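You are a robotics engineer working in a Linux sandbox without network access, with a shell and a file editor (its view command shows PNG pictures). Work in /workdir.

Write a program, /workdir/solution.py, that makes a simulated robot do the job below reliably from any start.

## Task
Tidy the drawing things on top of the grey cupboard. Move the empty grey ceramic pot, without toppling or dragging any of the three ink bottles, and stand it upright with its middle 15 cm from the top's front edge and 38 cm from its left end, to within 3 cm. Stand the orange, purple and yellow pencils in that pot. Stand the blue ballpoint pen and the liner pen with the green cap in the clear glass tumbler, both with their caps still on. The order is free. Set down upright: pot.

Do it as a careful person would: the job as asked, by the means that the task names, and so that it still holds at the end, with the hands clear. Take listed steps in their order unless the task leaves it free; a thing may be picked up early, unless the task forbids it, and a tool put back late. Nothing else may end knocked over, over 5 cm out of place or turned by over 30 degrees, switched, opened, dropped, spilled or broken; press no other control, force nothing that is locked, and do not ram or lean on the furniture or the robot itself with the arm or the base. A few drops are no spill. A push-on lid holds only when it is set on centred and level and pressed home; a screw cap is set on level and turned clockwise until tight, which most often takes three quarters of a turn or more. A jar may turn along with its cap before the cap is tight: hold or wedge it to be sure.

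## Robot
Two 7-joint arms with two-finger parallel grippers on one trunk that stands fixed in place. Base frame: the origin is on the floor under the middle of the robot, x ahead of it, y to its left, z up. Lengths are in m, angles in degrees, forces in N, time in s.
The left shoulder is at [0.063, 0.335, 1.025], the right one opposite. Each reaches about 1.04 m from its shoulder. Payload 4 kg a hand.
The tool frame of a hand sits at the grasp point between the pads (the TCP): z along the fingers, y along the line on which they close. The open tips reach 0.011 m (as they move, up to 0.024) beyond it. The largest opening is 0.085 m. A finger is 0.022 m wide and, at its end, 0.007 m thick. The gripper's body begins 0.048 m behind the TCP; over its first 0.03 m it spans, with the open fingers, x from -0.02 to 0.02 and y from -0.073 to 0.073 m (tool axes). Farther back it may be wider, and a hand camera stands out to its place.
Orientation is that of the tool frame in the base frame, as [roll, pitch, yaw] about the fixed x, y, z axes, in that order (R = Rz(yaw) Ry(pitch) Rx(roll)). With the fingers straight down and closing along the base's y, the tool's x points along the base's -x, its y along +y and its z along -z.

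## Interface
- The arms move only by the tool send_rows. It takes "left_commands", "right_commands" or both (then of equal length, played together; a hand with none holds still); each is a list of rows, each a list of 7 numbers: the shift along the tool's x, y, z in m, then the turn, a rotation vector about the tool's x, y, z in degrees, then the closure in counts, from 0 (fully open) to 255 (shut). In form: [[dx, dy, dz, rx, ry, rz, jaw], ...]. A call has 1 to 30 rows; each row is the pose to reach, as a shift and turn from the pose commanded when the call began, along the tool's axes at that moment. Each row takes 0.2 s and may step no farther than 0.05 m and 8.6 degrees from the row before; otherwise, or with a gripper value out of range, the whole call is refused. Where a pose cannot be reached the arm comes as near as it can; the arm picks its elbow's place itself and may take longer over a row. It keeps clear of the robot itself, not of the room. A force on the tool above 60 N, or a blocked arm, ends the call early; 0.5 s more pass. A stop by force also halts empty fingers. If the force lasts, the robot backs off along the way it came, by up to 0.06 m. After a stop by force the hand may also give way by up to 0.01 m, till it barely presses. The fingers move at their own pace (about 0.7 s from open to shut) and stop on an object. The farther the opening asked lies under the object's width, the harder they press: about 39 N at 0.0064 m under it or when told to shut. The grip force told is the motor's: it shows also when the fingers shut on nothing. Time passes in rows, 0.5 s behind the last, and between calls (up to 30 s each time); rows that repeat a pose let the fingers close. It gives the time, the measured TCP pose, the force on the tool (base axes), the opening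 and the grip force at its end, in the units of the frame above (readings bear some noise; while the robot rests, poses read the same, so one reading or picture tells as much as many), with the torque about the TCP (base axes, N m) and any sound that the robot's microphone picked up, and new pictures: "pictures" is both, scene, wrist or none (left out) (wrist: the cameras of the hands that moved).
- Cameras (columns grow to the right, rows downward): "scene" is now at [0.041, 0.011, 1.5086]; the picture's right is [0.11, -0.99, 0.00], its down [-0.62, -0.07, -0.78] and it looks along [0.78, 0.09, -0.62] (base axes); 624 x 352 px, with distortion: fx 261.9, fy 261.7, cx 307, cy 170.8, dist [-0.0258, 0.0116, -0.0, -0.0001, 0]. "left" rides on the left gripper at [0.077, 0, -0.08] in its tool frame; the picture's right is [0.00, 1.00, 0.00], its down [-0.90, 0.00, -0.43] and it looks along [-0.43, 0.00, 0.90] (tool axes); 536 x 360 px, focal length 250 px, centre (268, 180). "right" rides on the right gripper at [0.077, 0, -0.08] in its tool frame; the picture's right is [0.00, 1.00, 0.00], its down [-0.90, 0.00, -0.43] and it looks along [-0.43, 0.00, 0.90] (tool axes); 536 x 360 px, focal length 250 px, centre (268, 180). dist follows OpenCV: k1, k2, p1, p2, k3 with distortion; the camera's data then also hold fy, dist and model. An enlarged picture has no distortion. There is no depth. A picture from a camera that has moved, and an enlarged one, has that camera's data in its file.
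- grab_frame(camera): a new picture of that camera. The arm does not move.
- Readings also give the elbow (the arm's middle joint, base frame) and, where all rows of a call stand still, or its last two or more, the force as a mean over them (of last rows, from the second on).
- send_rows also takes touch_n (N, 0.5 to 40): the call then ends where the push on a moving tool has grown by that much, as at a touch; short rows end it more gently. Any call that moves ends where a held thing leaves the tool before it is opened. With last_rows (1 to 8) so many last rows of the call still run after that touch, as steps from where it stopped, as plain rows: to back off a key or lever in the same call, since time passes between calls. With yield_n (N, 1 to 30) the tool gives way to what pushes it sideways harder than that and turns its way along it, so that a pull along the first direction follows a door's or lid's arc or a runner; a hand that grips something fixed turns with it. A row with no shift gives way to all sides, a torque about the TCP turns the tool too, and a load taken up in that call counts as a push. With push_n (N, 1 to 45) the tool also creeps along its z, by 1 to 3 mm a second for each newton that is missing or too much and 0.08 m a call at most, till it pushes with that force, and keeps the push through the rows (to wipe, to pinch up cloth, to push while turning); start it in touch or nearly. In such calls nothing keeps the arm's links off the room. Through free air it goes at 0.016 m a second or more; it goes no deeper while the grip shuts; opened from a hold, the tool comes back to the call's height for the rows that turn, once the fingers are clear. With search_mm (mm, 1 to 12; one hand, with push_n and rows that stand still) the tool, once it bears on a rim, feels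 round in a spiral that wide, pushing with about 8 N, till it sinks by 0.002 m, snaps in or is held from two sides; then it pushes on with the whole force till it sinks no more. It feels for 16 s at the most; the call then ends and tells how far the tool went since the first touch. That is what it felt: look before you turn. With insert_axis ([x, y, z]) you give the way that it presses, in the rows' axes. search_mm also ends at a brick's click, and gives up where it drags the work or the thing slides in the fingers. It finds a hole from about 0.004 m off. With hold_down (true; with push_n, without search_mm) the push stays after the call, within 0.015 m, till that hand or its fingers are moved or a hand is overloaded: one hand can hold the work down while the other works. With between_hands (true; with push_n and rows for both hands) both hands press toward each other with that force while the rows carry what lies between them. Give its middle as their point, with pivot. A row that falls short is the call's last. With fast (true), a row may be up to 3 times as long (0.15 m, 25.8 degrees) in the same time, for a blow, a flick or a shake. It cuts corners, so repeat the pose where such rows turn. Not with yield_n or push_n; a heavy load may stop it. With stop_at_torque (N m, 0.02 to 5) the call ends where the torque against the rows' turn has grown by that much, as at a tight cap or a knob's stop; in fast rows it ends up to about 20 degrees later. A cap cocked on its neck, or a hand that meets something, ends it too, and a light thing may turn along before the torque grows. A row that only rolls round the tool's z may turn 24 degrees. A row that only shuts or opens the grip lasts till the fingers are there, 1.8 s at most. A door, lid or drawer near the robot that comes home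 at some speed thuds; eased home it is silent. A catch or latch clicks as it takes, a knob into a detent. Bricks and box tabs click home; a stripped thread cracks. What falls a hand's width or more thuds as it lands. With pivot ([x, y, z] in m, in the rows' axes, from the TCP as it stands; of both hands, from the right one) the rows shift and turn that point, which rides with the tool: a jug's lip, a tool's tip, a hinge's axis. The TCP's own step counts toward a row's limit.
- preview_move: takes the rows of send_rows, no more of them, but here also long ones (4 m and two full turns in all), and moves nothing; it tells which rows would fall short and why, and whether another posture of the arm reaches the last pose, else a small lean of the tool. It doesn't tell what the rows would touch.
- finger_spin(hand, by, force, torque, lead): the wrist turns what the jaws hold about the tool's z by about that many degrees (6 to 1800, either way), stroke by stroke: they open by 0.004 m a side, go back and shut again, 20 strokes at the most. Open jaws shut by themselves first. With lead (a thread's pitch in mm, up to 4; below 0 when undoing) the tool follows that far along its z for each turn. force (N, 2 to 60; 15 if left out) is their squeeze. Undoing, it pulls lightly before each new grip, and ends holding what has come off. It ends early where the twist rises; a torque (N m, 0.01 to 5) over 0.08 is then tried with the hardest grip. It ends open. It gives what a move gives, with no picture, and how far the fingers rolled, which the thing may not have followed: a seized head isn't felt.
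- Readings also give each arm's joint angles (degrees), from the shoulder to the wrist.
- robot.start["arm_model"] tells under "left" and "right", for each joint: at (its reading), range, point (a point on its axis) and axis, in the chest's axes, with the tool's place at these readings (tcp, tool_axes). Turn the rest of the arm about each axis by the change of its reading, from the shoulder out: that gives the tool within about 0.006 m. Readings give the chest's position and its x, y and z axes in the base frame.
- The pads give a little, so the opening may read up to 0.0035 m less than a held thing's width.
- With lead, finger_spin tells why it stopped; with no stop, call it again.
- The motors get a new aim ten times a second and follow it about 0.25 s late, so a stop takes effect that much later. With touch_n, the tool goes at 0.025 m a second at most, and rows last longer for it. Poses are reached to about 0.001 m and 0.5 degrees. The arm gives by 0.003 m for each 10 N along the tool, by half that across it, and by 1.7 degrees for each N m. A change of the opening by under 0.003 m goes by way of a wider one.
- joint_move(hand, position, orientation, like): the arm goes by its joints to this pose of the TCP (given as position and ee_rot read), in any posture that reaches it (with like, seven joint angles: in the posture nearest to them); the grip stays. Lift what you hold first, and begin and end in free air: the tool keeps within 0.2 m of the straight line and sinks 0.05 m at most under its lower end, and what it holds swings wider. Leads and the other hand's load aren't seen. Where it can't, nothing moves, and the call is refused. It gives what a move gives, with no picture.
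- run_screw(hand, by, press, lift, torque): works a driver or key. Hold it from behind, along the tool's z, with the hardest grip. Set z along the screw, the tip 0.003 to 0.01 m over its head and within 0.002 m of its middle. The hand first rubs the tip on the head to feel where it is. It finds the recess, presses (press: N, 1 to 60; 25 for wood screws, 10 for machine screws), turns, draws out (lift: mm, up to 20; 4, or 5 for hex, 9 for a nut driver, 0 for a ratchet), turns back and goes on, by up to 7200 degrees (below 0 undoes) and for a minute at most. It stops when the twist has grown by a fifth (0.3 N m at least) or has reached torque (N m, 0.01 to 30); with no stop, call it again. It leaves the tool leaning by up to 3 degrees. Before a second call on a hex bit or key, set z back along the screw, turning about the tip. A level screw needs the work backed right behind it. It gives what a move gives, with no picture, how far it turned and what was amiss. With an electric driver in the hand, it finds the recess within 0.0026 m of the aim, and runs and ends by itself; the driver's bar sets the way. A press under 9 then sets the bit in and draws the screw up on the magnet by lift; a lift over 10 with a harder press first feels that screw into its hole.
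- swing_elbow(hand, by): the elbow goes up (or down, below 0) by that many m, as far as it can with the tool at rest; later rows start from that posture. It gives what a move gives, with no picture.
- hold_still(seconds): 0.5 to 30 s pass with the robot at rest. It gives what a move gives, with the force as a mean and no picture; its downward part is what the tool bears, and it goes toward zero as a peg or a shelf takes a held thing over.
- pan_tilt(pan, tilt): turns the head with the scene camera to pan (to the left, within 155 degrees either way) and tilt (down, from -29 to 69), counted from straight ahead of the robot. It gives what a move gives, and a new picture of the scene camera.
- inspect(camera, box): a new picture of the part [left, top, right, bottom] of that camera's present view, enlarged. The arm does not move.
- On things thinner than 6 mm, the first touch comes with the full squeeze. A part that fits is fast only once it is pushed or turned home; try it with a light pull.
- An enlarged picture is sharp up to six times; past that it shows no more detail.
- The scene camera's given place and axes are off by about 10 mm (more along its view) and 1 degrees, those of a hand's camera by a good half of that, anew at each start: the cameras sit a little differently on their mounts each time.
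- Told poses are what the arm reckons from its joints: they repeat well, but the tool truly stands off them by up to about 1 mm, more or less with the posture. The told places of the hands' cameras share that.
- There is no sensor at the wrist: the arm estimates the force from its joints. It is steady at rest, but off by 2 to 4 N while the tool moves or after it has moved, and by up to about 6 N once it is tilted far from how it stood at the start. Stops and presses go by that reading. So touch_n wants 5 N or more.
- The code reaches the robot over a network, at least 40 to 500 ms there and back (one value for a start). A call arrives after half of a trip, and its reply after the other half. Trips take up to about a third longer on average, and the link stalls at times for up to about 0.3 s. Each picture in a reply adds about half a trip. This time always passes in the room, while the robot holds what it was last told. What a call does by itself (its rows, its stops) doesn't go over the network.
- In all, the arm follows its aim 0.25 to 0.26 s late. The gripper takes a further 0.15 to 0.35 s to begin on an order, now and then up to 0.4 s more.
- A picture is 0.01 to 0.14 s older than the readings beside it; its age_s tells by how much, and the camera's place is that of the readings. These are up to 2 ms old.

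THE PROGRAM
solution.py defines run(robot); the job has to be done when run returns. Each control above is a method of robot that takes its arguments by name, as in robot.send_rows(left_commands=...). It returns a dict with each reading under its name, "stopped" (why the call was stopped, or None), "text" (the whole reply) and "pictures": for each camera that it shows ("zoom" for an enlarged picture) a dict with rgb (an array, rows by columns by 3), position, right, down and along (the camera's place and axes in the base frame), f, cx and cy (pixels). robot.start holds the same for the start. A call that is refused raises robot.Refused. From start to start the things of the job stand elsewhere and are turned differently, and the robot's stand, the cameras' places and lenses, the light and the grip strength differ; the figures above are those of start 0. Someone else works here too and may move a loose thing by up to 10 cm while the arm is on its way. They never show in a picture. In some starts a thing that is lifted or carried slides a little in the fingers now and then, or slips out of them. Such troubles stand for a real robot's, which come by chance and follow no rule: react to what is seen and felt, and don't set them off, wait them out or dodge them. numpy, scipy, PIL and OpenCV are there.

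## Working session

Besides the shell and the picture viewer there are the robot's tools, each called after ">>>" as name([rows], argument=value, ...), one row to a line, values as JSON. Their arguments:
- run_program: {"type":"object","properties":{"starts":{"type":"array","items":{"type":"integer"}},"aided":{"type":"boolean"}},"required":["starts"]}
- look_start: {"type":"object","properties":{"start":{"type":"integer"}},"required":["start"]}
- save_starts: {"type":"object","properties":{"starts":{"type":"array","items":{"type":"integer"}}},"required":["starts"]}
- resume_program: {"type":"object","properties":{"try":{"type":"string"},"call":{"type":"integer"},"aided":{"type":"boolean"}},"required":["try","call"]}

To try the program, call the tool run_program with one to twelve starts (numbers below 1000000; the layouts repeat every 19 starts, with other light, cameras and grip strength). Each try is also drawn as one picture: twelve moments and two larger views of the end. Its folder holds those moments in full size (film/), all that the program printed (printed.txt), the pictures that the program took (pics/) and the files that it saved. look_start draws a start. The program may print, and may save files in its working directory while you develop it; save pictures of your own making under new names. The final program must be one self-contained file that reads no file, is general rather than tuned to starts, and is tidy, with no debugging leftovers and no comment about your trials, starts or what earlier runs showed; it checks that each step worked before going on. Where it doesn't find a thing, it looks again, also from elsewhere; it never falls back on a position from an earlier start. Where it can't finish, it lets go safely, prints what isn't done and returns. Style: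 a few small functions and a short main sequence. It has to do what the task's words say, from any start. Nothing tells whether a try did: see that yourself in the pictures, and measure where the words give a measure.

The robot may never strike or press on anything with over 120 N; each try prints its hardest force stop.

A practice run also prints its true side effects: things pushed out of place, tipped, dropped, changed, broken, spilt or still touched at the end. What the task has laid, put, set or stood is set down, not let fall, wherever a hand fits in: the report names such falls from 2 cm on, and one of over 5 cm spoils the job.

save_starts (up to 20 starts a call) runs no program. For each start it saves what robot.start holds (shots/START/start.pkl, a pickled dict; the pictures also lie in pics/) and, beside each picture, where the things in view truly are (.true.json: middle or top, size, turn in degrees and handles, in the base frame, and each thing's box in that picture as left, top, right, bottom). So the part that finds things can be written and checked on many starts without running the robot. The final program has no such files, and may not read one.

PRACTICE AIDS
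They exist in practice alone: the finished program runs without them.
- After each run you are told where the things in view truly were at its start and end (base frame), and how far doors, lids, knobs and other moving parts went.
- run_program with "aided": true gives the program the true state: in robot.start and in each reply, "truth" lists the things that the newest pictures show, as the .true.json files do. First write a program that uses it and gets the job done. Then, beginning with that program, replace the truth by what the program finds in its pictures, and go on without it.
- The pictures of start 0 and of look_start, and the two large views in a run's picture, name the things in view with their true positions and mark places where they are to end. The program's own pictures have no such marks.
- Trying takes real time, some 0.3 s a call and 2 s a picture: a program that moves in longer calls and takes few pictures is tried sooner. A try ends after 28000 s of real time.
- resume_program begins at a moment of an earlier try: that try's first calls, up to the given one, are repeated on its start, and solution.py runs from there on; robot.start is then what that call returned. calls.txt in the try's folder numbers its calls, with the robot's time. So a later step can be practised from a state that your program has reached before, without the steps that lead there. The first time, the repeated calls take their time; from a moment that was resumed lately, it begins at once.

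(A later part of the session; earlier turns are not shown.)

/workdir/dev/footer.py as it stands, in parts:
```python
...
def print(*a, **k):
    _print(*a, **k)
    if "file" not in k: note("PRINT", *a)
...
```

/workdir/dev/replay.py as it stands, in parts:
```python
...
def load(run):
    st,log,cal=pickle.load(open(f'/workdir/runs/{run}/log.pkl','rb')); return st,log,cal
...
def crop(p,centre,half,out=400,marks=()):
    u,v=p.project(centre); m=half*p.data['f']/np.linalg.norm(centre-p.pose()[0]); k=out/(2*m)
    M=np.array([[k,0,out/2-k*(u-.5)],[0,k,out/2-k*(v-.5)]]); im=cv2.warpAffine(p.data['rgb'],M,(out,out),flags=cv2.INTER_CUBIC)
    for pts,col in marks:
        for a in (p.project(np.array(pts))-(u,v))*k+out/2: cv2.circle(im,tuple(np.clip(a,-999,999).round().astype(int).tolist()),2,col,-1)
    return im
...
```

```bash
cd /workdir && cat > dev/final_mont.py <<'E'
import glob, json, numpy as np
from PIL import Image, ImageDraw
end = {100:((0.796,0.21),(0.625,-0.003)),101:((0.926,0.23),(0.675,-0.053)),102:((0.89,0.297),(0.63,-0.007)),
103:((0.898,0.27),(0.628,0.045)),104:((0.786,0.258),(0.623,0.045)),105:((0.811,0.213),(0.676,-0.003)),
106:((0.875,0.308),(0.678,0.046)),107:((0.878,0.108),(0.629,-0.005)),108:((0.887,0.248),(0.623,0.0)),
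109:((0.762,0.244),(0.675,-0.001)),110:((0.838,0.148),(0.624,-0.053)),111:((0.805,0.227),(0.624,-0.052))}
top = {100:(0.705,0),101:(0.755,-0.05),102:(0.705,0),103:(0.705,0.05),104:(0.705,0.05),105:(0.755,0),106:(0.755,0.05),
107:(0.705,0),108:(0.705,0),109:(0.755,0),110:(0.705,-0.05),111:(0.705,-0.05)}
W = 260
out = Image.new("RGB", (6*W, 4*W))
for i,(s,cups) in enumerate(end.items()):
    print(s, "pot off goal mm", round(1000*np.hypot(cups[1][0]-top[s][0]+0.08, cups[1][1]-top[s][1]),1))
    f = sorted(glob.glob(f"runs/025_start{s}/pics/*_zoom.png"))[-1]
    d = json.load(open(f[:-3]+"json")); im = Image.open(f)
    if i == 0: print(d.keys(), im.size)
    A = np.array([d[k] for k in ("right","down","along")])
    for j,xy in enumerate(cups):
        l = A @ (np.array([*xy,0.975]) - d["position"]); u,v = d["f"]*l[:2]/l[2] + (d["cx"],d["cy"]); r = d["f"]*0.12/l[2]
        t = im.crop((int(u-r),int(v-r),int(u+r),int(v+r))).resize((W,W), Image.LANCZOS)
        ImageDraw.Draw(t).text((4,4), str(s), fill=(255,255,0))
        out.paste(t, (((i%3)*2+j)*W, (i//3)*W))
out.save("dev/final_mont.png")
E
python dev/final_mont.py; cmp solution.py runs/025_start107/solution.py && echo same
```

```text
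100 pot off goal mm 3.0
dict_keys(['position', 'right', 'down', 'along', 'f', 'cx', 'cy', 'age_s']) (624, 350)
101 pot off goal mm 3.0
102 pot off goal mm 8.6
103 pot off goal mm 5.8
104 pot off goal mm 5.4
105 pot off goal mm 3.2
106 pot off goal mm 5.0
107 pot off goal mm 6.4
108 pot off goal mm 2.0
109 pot off goal mm 1.0
110 pot off goal mm 3.2
111 pot off goal mm 2.2
same
```

View /workdir/dev/final_mont.png

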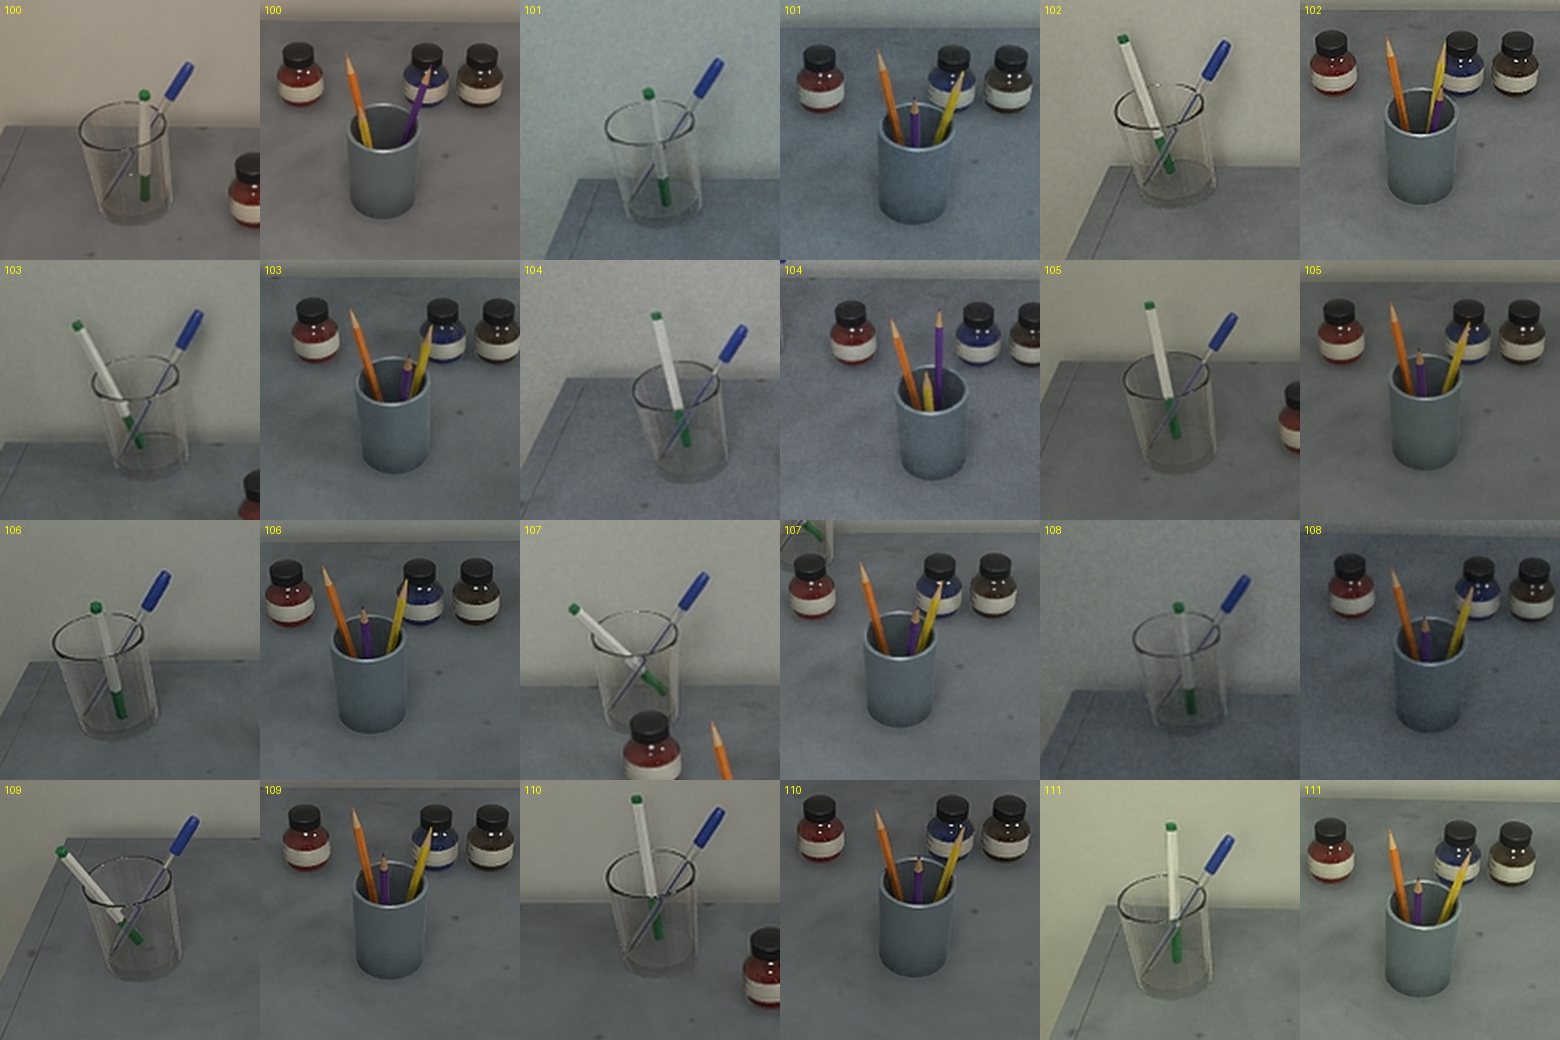

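>>> run_program(starts=[112,113,114,115,116,117,118], aided=false)

```text
start 112: the program ran to its end; ended at 381 s after 205 calls; force stops 0; side effects: none; picture: runs/026_start112/film.png
truly, at the start (base frame, m): pen pot middle [0.78, 0.07, 0.945], turned 180.0 degrees; art cupboard top top [0.705, 0.05, 0.9], turned -90.0 degrees; coloured pencil middle [0.677, -0.06, 0.903], turned -90.0 degrees; coloured pencil middle [0.677, -0.12, 0.903], turned -90.0 degrees; coloured pencil middle [0.671, -0.18, 0.903], turned -90.0 degrees; liner pen middle [0.664, 0.18, 0.904], turned -90.0 degrees; brush glass middle [0.86, 0.35, 0.946], turned -55.0 degrees; ballpoint pen middle [0.6, 0.333, 0.904], turned -90.0 degrees; red ink bottle middle [0.78, 0.14, 0.93], turned 180.0 degrees; blue ink bottle middle [0.78, 0.0, 0.93], turned 180.0 degrees; brown ink bottle middle [0.78, -0.06, 0.93], turned 180.0 degrees; pen cap middle [0.601, 0.404, 0.905], turned -90.0 degrees; spray bottle trigger middle [0.78, -0.164, 1.125], turned to -0.0 degrees (shut 0.0, open 20.0); pen cap middle [0.717, 0.18, 0.904], turned -90.0 degrees
truly, at the end (base frame, m): pen pot middle [0.626, 0.047, 0.945], turned -180.0 degrees; art cupboard top top [0.705, 0.05, 0.9], turned -90.0 degrees; coloured pencil middle [0.64, 0.067, 0.979], turned 154.0 degrees; coloured pencil middle [0.621, 0.024, 0.979], turned 148.0 degrees; coloured pencil middle [0.609, 0.063, 0.975], turned 133.0 degrees; liner pen middle [0.838, 0.331, 0.982], turned 63.0 degrees; brush glass middle [0.86, 0.35, 0.946], turned -55.0 degrees; ballpoint pen middle [0.869, 0.339, 0.969], turned 166.0 degrees; red ink bottle middle [0.78, 0.14, 0.93], turned 180.0 degrees; blue ink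 bottle middle [0.78, 0.0, 0.93], turned 180.0 degrees; brown ink bottle middle [0.78, -0.06, 0.93], turned 180.0 degrees; ink bottle cap middle [0.6, -0.55, 0.937], turned -90.0 degrees; black ink bottle middle [0.6, -0.55, 0.91], turned -90.0 degrees; spray bottle trigger middle [0.78, -0.164, 1.125], turned to -0.0 degrees (shut 0.0, open 20.0); spray bottle middle [0.78, -0.2, 1.035], turned -90.0 degrees; pen cap middle [0.891, 0.3, 1.025], turned 166.0 degrees
truly, parts that move: spray bottle trigger turns from 0 (shut) to 20 (open) degrees: -0 at the start, -0 to -0 on the way, -0 at the end
All done.

start 113: the program ran to its end; ended at 401 s after 216 calls; force stops 0; side effects: none; picture: runs/026_start113/film.png
truly, at the start (base frame, m): pen pot middle [0.78, 0.02, 0.945], turned 180.0 degrees; art cupboard top top [0.705, 0.0, 0.9], turned -90.0 degrees; coloured pencil middle [0.677, -0.11, 0.903], turned -90.0 degrees; coloured pencil middle [0.677, -0.17, 0.903], turned -90.0 degrees; coloured pencil middle [0.671, -0.23, 0.903], turned -90.0 degrees; liner pen middle [0.664, 0.13, 0.904], turned -90.0 degrees; brush glass middle [0.779, 0.322, 0.946], turned 111.0 degrees; ballpoint pen middle [0.6, 0.283, 0.904], turned -90.0 degrees; red ink bottle middle [0.78, 0.09, 0.93], turned 180.0 degrees; blue ink bottle middle [0.78, -0.05, 0.93], turned 180.0 degrees; brown ink bottle middle [0.78, -0.11, 0.93], turned 180.0 degrees; pen cap middle [0.601, 0.354, 0.905], turned -90.0 degrees
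truly, at the end (base frame, m): pen pot middle [0.623, -0.003, 0.945], turned 176.0 degrees; art cupboard top top [0.705, 0.0, 0.9], turned -90.0 degrees; coloured pencil middle [0.639, 0.015, 0.979], turned 143.0 degrees; coloured pencil middle [0.599, 0.0, 0.98], turned 133.0 degrees; coloured pencil middle [0.63, -0.025, 0.974], turned 141.0 degrees; liner pen middle [0.808, 0.322, 0.982], turned 61.0 degrees; brush glass middle [0.779, 0.322, 0.946], turned 111.0 degrees; ballpoint pen middle [0.782, 0.308, 0.969], turned -132.0 degrees; red ink bottle middle [0.78, 0.09, 0.93], turned 180.0 degrees; blue ink bottle middle [0.78, -0.05, 0.93], turned 180.0 degrees; brown ink bottle middle [0.78, -0.11, 0.93], turned 180.0 degrees; ink bottle cap middle [0.6, -0.6, 0.937], turned -90.0 degrees; spray bottle trigger middle [0.78, -0.214, 1.125], turned to -0.0 degrees (shut 0.0, open 20.0); black ink bottle middle [0.6, -0.6, 0.91], turned -90.0 degrees; pen cap middle [0.802, 0.267, 1.025], turned -132.0 degrees; spray bottle middle [0.78, -0.25, 1.035], turned -90.0 degrees
truly, parts that move: spray bottle trigger turns from 0 (shut) to 20 (open) degrees: -0 at the start, -0 to -0 on the way, -0 at the end
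Setback: the pot has been moved
All done.

start 114: the program ran to its end; ended at 373 s after 205 calls; force stops 0; side effects: none; picture: runs/026_start114/film.png
truly, at the start (base frame, m): pen pot middle [0.78, 0.02, 0.945], turned 180.0 degrees; art cupboard top top [0.705, 0.0, 0.9], turned -90.0 degrees; coloured pencil middle [0.677, -0.11, 0.903], turned -90.0 degrees; coloured pencil middle [0.677, -0.17, 0.903], turned -90.0 degrees; coloured pencil middle [0.671, -0.23, 0.903], turned -90.0 degrees; liner pen middle [0.664, 0.13, 0.904], turned -90.0 degrees; brush glass middle [0.825, 0.235, 0.946], turned -136.0 degrees; ballpoint pen middle [0.6, 0.283, 0.904], turned -90.0 degrees; red ink bottle middle [0.78, 0.09, 0.93], turned 180.0 degrees; blue ink bottle middle [0.78, -0.05, 0.93], turned 180.0 degrees; brown ink bottle middle [0.78, -0.11, 0.93], turned 180.0 degrees; pen cap middle [0.601, 0.354, 0.905], turned -90.0 degrees; spray bottle trigger middle [0.78, -0.214, 1.125], turned to -0.0 degrees (shut 0.0, open 20.0)
truly, at the end (base frame, m): pen pot middle [0.629, -0.005, 0.945], turned -180.0 degrees; art cupboard top top [0.705, 0.0, 0.9], turned -90.0 degrees; coloured pencil middle [0.644, 0.014, 0.98], turned 173.0 degrees; coloured pencil middle [0.606, -0.001, 0.98], turned 110.0 degrees; coloured pencil middle [0.637, -0.026, 0.974], turned 130.0 degrees; liner pen middle [0.82, 0.26, 0.98], turned 6.0 degrees; brush glass middle [0.825, 0.235, 0.946], turned -136.0 degrees; ballpoint pen middle [0.832, 0.223, 0.969], turned 163.0 degrees; red ink bottle middle [0.78, 0.09, 0.93], turned 180.0 degrees; blue ink bottle middle [0.78, -0.05, 0.93], turned 180.0 degrees; brown ink bottle middle [0.78,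 -0.11, 0.93], turned 180.0 degrees; ink bottle cap middle [0.6, -0.6, 0.937], turned -90.0 degrees; spray bottle trigger middle [0.78, -0.214, 1.125], turned to -0.0 degrees (shut 0.0, open 20.0); black ink bottle middle [0.6, -0.6, 0.91], turned -90.0 degrees; spray bottle middle [0.78, -0.25, 1.035], turned -90.0 degrees
truly, parts that move: spray bottle trigger turns from 0 (shut) to 20 (open) degrees: -0 at the start, -0 to -0 on the way, -0 at the end
All done.

start 115: the program ran to its end; ended at 389 s after 211 calls; force stops 0; side effects: none; picture: runs/026_start115/film.png
truly, at the start (base frame, m): pen pot middle [0.83, 0.07, 0.945], turned 180.0 degrees; art cupboard top top [0.755, 0.05, 0.9], turned -90.0 degrees; coloured pencil middle [0.727, -0.06, 0.903], turned -90.0 degrees; coloured pencil middle [0.727, -0.12, 0.903], turned -90.0 degrees; coloured pencil middle [0.721, -0.18, 0.903], turned -90.0 degrees; liner pen middle [0.714, 0.18, 0.904], turned -90.0 degrees; brush glass middle [0.772, 0.3, 0.946], turned -153.0 degrees; ballpoint pen middle [0.65, 0.333, 0.904], turned -90.0 degrees; red ink bottle middle [0.83, 0.14, 0.93], turned 180.0 degrees; blue ink bottle middle [0.83, 0.0, 0.93], turned 180.0 degrees; brown ink bottle middle [0.83, -0.06, 0.93], turned 180.0 degrees
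truly, at the end (base frame, m): pen pot middle [0.676, 0.048, 0.945], turned 179.0 degrees; art cupboard top top [0.755, 0.05, 0.9], turned -90.0 degrees; coloured pencil middle [0.691, 0.068, 0.979], turned 145.0 degrees; coloured pencil middle [0.654, 0.06, 0.98], turned 151.0 degrees; coloured pencil middle [0.654, 0.045, 0.974], turned 160.0 degrees; liner pen middle [0.797, 0.314, 0.982], turned 60.0 degrees; brush glass middle [0.772, 0.3, 0.946], turned -153.0 degrees; ballpoint pen middle [0.777, 0.287, 0.969], turned 168.0 degrees; red ink bottle middle [0.83, 0.14, 0.93], turned 180.0 degrees; blue ink bottle middle [0.83, 0.0, 0.93], turned 180.0 degrees; brown ink bottle middle [0.83, -0.06, 0.93], turned 180.0 degrees; ink bottle cap middle [0.65, -0.55, 0.937], turned -90.0 degrees; black ink bottle middle [0.65, -0.55, 0.91], turned -90.0 degrees; pen cap middle [0.795, 0.246, 1.025], turned 168.0 degrees; spray bottle trigger middle [0.83, -0.164, 1.125], turned to -0.0 degrees (shut 0.0, open 20.0); spray bottle middle [0.83, -0.2, 1.035], turned -90.0 degrees
truly, parts that move: spray bottle trigger turns from 0 (shut) to 20 (open) degrees: -0 at the start, -0 to -0 on the way, -0 at the end
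All done.

start 116: the program ran to its end; ended at 387 s after 214 calls; force stops 0; side effects: none; picture: runs/026_start116/film.png
truly, at the start (base frame, m): pen pot middle [0.78, 0.07, 0.945], turned 180.0 degrees; art cupboard top top [0.705, 0.05, 0.9], turned -90.0 degrees; coloured pencil middle [0.677, -0.06, 0.903], turned -90.0 degrees; coloured pencil middle [0.677, -0.12, 0.903], turned -90.0 degrees; coloured pencil middle [0.671, -0.18, 0.903], turned -90.0 degrees; liner pen middle [0.664, 0.18, 0.904], turned -90.0 degrees; brush glass middle [0.778, 0.319, 0.946], turned -1.0 degrees; ballpoint pen middle [0.6, 0.333, 0.904], turned -90.0 degrees; red ink bottle middle [0.78, 0.14, 0.93], turned 180.0 degrees; blue ink bottle middle [0.78, 0.0, 0.93], turned 180.0 degrees; brown ink bottle middle [0.78, -0.06, 0.93], turned 180.0 degrees; spray bottle trigger middle [0.78, -0.164, 1.125], turned to -0.0 degrees (shut 0.0, open 20.0)
truly, at the end (base frame, m): pen pot middle [0.628, 0.044, 0.945], turned 176.0 degrees; art cupboard top top [0.705, 0.05, 0.9], turned -90.0 degrees; coloured pencil middle [0.641, 0.064, 0.98], turned 117.0 degrees; coloured pencil middle [0.635, 0.021, 0.979], turned -165.0 degrees; coloured pencil middle [0.615, 0.063, 0.974], turned 156.0 degrees; liner pen middle [0.751, 0.307, 0.982], turned 49.0 degrees; brush glass middle [0.778, 0.319, 0.946], turned -1.0 degrees; ballpoint pen middle [0.784, 0.307, 0.969], turned 168.0 degrees; red ink bottle middle [0.78, 0.14, 0.93], turned 180.0 degrees; blue ink bottle middle [0.78, 0.0, 0.93], turned 180.0 degrees; brown ink bottle middle [0.78, -0.06, 0.93], turned 180.0 degrees; ink bottle cap middle [0.6, -0.55, 0.937], turned -90.0 degrees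; black ink bottle middle [0.6, -0.55, 0.91], turned -90.0 degrees; pen cap middle [0.807, 0.268, 1.025], turned 168.0 degrees; spray bottle trigger middle [0.78, -0.164, 1.125], turned to -0.0 degrees (shut 0.0, open 20.0); spray bottle middle [0.78, -0.2, 1.035], turned -90.0 degrees
truly, parts that move: spray bottle trigger turns from 0 (shut) to 20 (open) degrees: -0 at the start, -0 to -0 on the way, -0 at the end
Setback: the pot has been moved
All done.

start 117: the program ran to its end; ended at 421 s after 206 calls; force stops 0; side effects: none; picture: runs/026_start117/film.png
truly, at the start (base frame, m): pen pot middle [0.78, 0.02, 0.945], turned 180.0 degrees; art cupboard top top [0.705, 0.0, 0.9], turned -90.0 degrees; coloured pencil middle [0.677, -0.11, 0.903], turned -90.0 degrees; coloured pencil middle [0.677, -0.17, 0.903], turned -90.0 degrees; coloured pencil middle [0.671, -0.23, 0.903], turned -90.0 degrees; liner pen middle [0.664, 0.13, 0.904], turned -90.0 degrees; brush glass middle [0.891, 0.073, 0.946], turned -54.0 degrees; ballpoint pen middle [0.6, 0.283, 0.904], turned -90.0 degrees; red ink bottle middle [0.78, 0.09, 0.93], turned 180.0 degrees; blue ink bottle middle [0.78, -0.05, 0.93], turned 180.0 degrees; brown ink bottle middle [0.78, -0.11, 0.93], turned 180.0 degrees; spray bottle trigger middle [0.78, -0.214, 1.125], turned to -0.0 degrees (shut 0.0, open 20.0)
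truly, at the end (base frame, m): pen pot middle [0.626, -0.002, 0.945], turned 179.0 degrees; art cupboard top top [0.705, 0.0, 0.9], turned -90.0 degrees; coloured pencil middle [0.642, 0.016, 0.979], turned 144.0 degrees; coloured pencil middle [0.635, -0.025, 0.98], turned 143.0 degrees; coloured pencil middle [0.616, 0.018, 0.974], turned 144.0 degrees; liner pen middle [0.9, 0.1, 0.982], turned 37.0 degrees; brush glass middle [0.891, 0.073, 0.946], turned -54.0 degrees; ballpoint pen middle [0.893, 0.059, 0.969], turned 107.0 degrees; red ink bottle middle [0.78, 0.09, 0.93], turned 180.0 degrees; blue ink bottle middle [0.78, -0.05, 0.93], turned 180.0 degrees; brown ink bottle middle [0.78, -0.11, 0.93], turned 180.0 degrees; ink bottle cap middle [0.6, -0.6, 0.937], turned -90.0 degrees; spray bottle trigger middle [0.78, -0.214, 1.125], turned to -0.0 degrees (shut 0.0, open 20.0); black ink bottle middle [0.6, -0.6, 0.91], turned -90.0 degrees; spray bottle middle [0.78, -0.25, 1.035], turned -90.0 degrees
truly, parts that move: spray bottle trigger turns from 0 (shut) to 20 (open) degrees: -0 at the start, -0 to -0 on the way, -0 at the end
All done.

start 118: the program ran to its end; ended at 431 s after 236 calls; force stops 0; side effects: none; picture: runs/026_start118/film.png
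truly, at the start (base frame, m): pen pot middle [0.83, 0.02, 0.945], turned 180.0 degrees; art cupboard top top [0.755, 0.0, 0.9], turned -90.0 degrees; coloured pencil middle [0.727, -0.11, 0.903], turned -90.0 degrees; coloured pencil middle [0.727, -0.17, 0.903], turned -90.0 degrees; coloured pencil middle [0.721, -0.23, 0.903], turned -90.0 degrees; liner pen middle [0.714, 0.13, 0.904], turned -90.0 degrees; brush glass middle [0.946, 0.016, 0.946], turned 179.0 degrees; ballpoint pen middle [0.65, 0.283, 0.904], turned -90.0 degrees; red ink bottle middle [0.83, 0.09, 0.93], turned 180.0 degrees; blue ink bottle middle [0.83, -0.05, 0.93], turned 180.0 degrees; brown ink bottle middle [0.83, -0.11, 0.93], turned 180.0 degrees
truly, at the end (base frame, m): pen pot middle [0.673, -0.001, 0.945], turned 179.0 degrees; art cupboard top top [0.755, 0.0, 0.9], turned -90.0 degrees; coloured pencil middle [0.689, 0.018, 0.98], turned 142.0 degrees; coloured pencil middle [0.649, -0.001, 0.98], turned 114.0 degrees; coloured pencil middle [0.686, -0.02, 0.974], turned 145.0 degrees; liner pen middle [0.919, 0.005, 0.982], turned 24.0 degrees; brush glass middle [0.946, 0.016, 0.946], turned 179.0 degrees; ballpoint pen middle [0.948, 0.002, 0.969], turned 144.0 degrees; red ink bottle middle [0.83, 0.09, 0.93], turned 180.0 degrees; blue ink bottle middle [0.83, -0.05, 0.93], turned 180.0 degrees; brown ink bottle middle [0.83, -0.11, 0.93], turned 180.0 degrees; ink bottle cap middle [0.65, -0.6, 0.937], turned -90.0 degrees; black ink bottle middle [0.65, -0.6, 0.91], turned -90.0 degrees; spray bottle trigger middle [0.83, -0.214, 1.125], turned to -0.0 degrees (shut 0.0, open 20.0); spray bottle middle [0.83, -0.25, 1.035], turned -90.0 degrees
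truly, parts that move: spray bottle trigger turns from 0 (shut) to 20 (open) degrees: -0 at the start, -0 to -0 on the way, -0 at the end
All done.
```

```bash
cd /workdir && cat > dev/final_mont2.py <<'E'
import glob, json, numpy as np
from PIL import Image, ImageDraw
end = {112:((0.86,0.35),(0.626,0.047)),113:((0.779,0.322),(0.623,-0.003)),114:((0.825,0.235),(0.629,-0.005)),
115:((0.772,0.3),(0.676,0.048)),116:((0.778,0.319),(0.628,0.044)),117:((0.891,0.073),(0.626,-0.002)),118:((0.946,0.016),(0.673,-0.001))}
top = {112:(0.705,0.05),113:(0.705,0),114:(0.705,0),115:(0.755,0.05),116:(0.705,0.05),117:(0.705,0),118:(0.755,0)}
W = 260
out = Image.new("RGB", (6*W, 4*W))
def crop(f, xyz, r0, label):
    d = json.load(open(f[:-3]+"json")); im = Image.open(f)
    A = np.array([d[k] for k in ("right","down","along")])
    l = A @ (np.array(xyz) - d["position"]); u,v = d["f"]*l[:2]/l[2] + (d["cx"],d["cy"]); r = d["f"]*r0/l[2]
    t = im.crop((int(u-r),int(v-r),int(u+r),int(v+r))).resize((W,W), Image.LANCZOS)
    ImageDraw.Draw(t).text((4,4), label, fill=(255,255,0)); return t
for i,(s,cups) in enumerate(end.items()):
    print(s, "pot off goal mm", round(1000*np.hypot(cups[1][0]-top[s][0]+0.08, cups[1][1]-top[s][1]),1))
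    f = sorted(glob.glob(f"runs/026_start{s}/pics/*_zoom.png"))[-1]
    for j,xy in enumerate(cups):
        out.paste(crop(f, (*xy,0.975), 0.12, str(s)), (((i%3)*2+j)*W, (i//3)*W))
for i,(run,xy) in enumerate((("025_start108",(0.78,0.02)),("026_start113",(0.78,0.02)),("026_start116",(0.78,0.07)))):
    fs = sorted(glob.glob(f"runs/{run}/pics/*_zoom.png")); print(run, [f[-12:] for f in fs[:4]])
    for j,f in enumerate(fs[1:3]):
        out.paste(crop(f, (*xy,0.93), 0.14, run[-3:]+(" before"," after")[j]), ((2*i+j)*W, 3*W))
out.save("dev/final_mont.png")
E
python dev/final_mont2.py; for s in 117 118; do awk '{print $4}' runs/026_start$s/calls.txt | sort | uniq -c | tr '\n' ' '; echo; done; cmp solution.py runs/026_start118/solution.py && echo same
```

```text
112 pot off goal mm 3.2
113 pot off goal mm 3.6
114 pot off goal mm 6.4
115 pot off goal mm 2.2
116 pot off goal mm 6.7
117 pot off goal mm 2.2
118 pot off goal mm 2.2
025_start108 ['034_zoom.png', '038_zoom.png', '050_zoom.png', '071_zoom.png']
026_start113 ['034_zoom.png', '038_zoom.png', '051_zoom.png', '071_zoom.png']
026_start116 ['034_zoom.png', '038_zoom.png', '050_zoom.png', '071_zoom.png']
     37 grab_frame      13 inspect       6 joint_move       1 pan_tilt      28 preview_move     121 send_rows 
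     41 grab_frame      13 inspect       6 joint_move       1 pan_tilt      34 preview_move     138 send_rows       3 swing_elbow 
same
```

View /workdir/dev/final_mont.png

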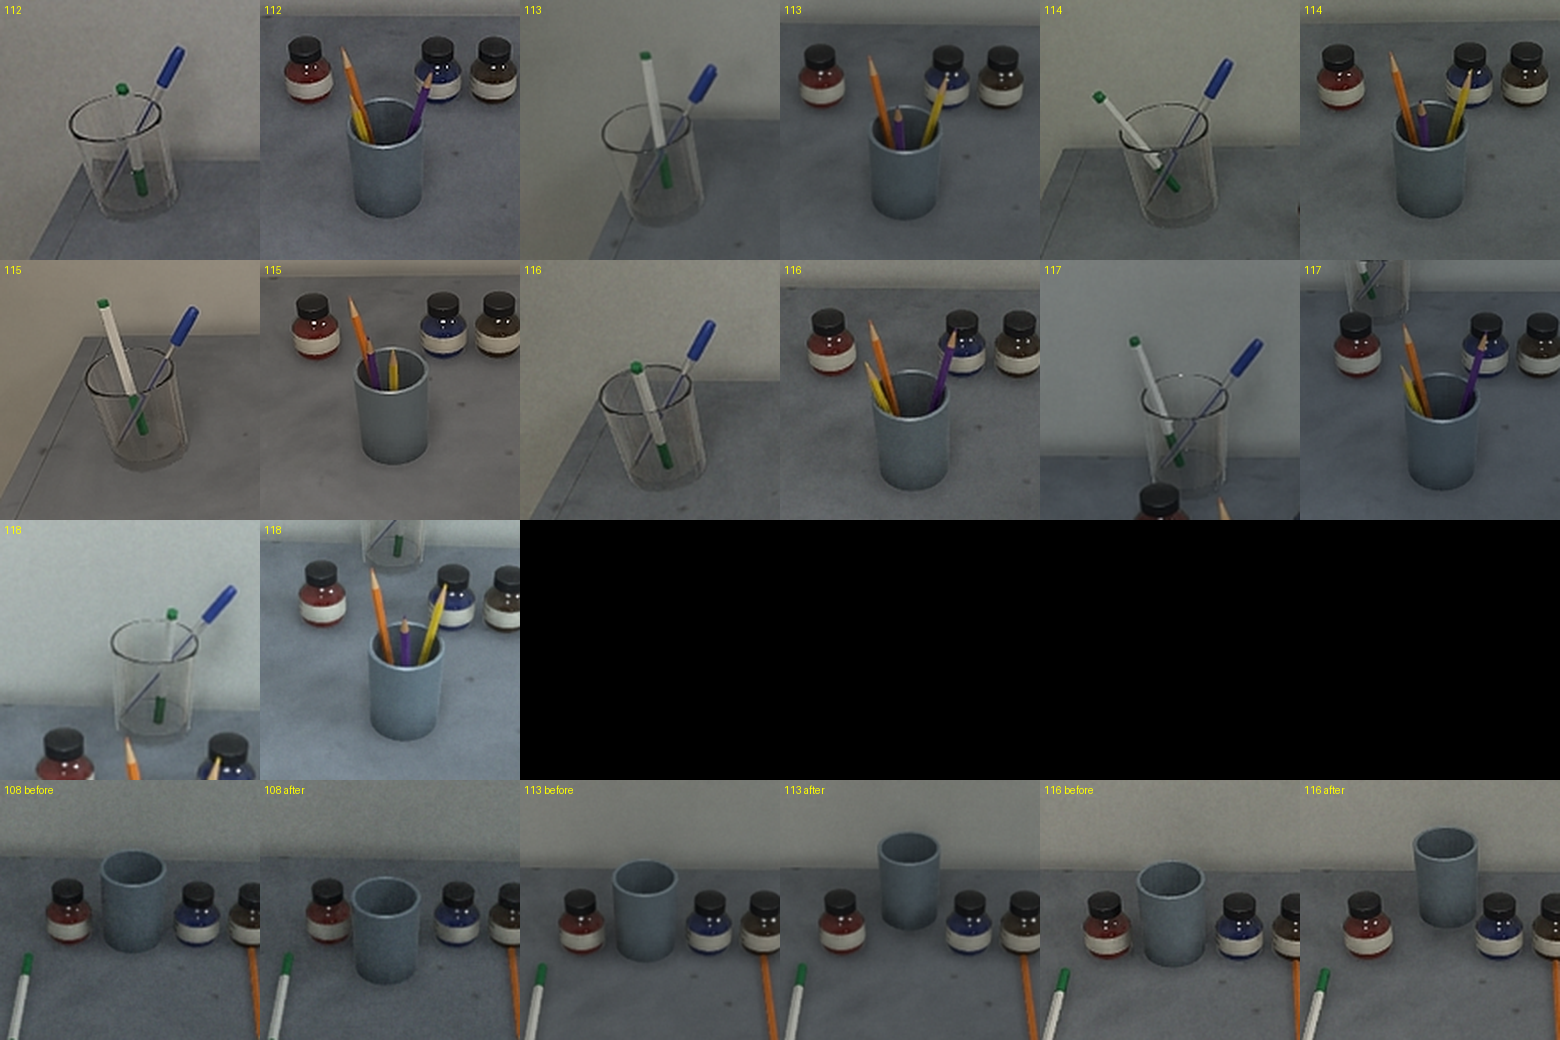

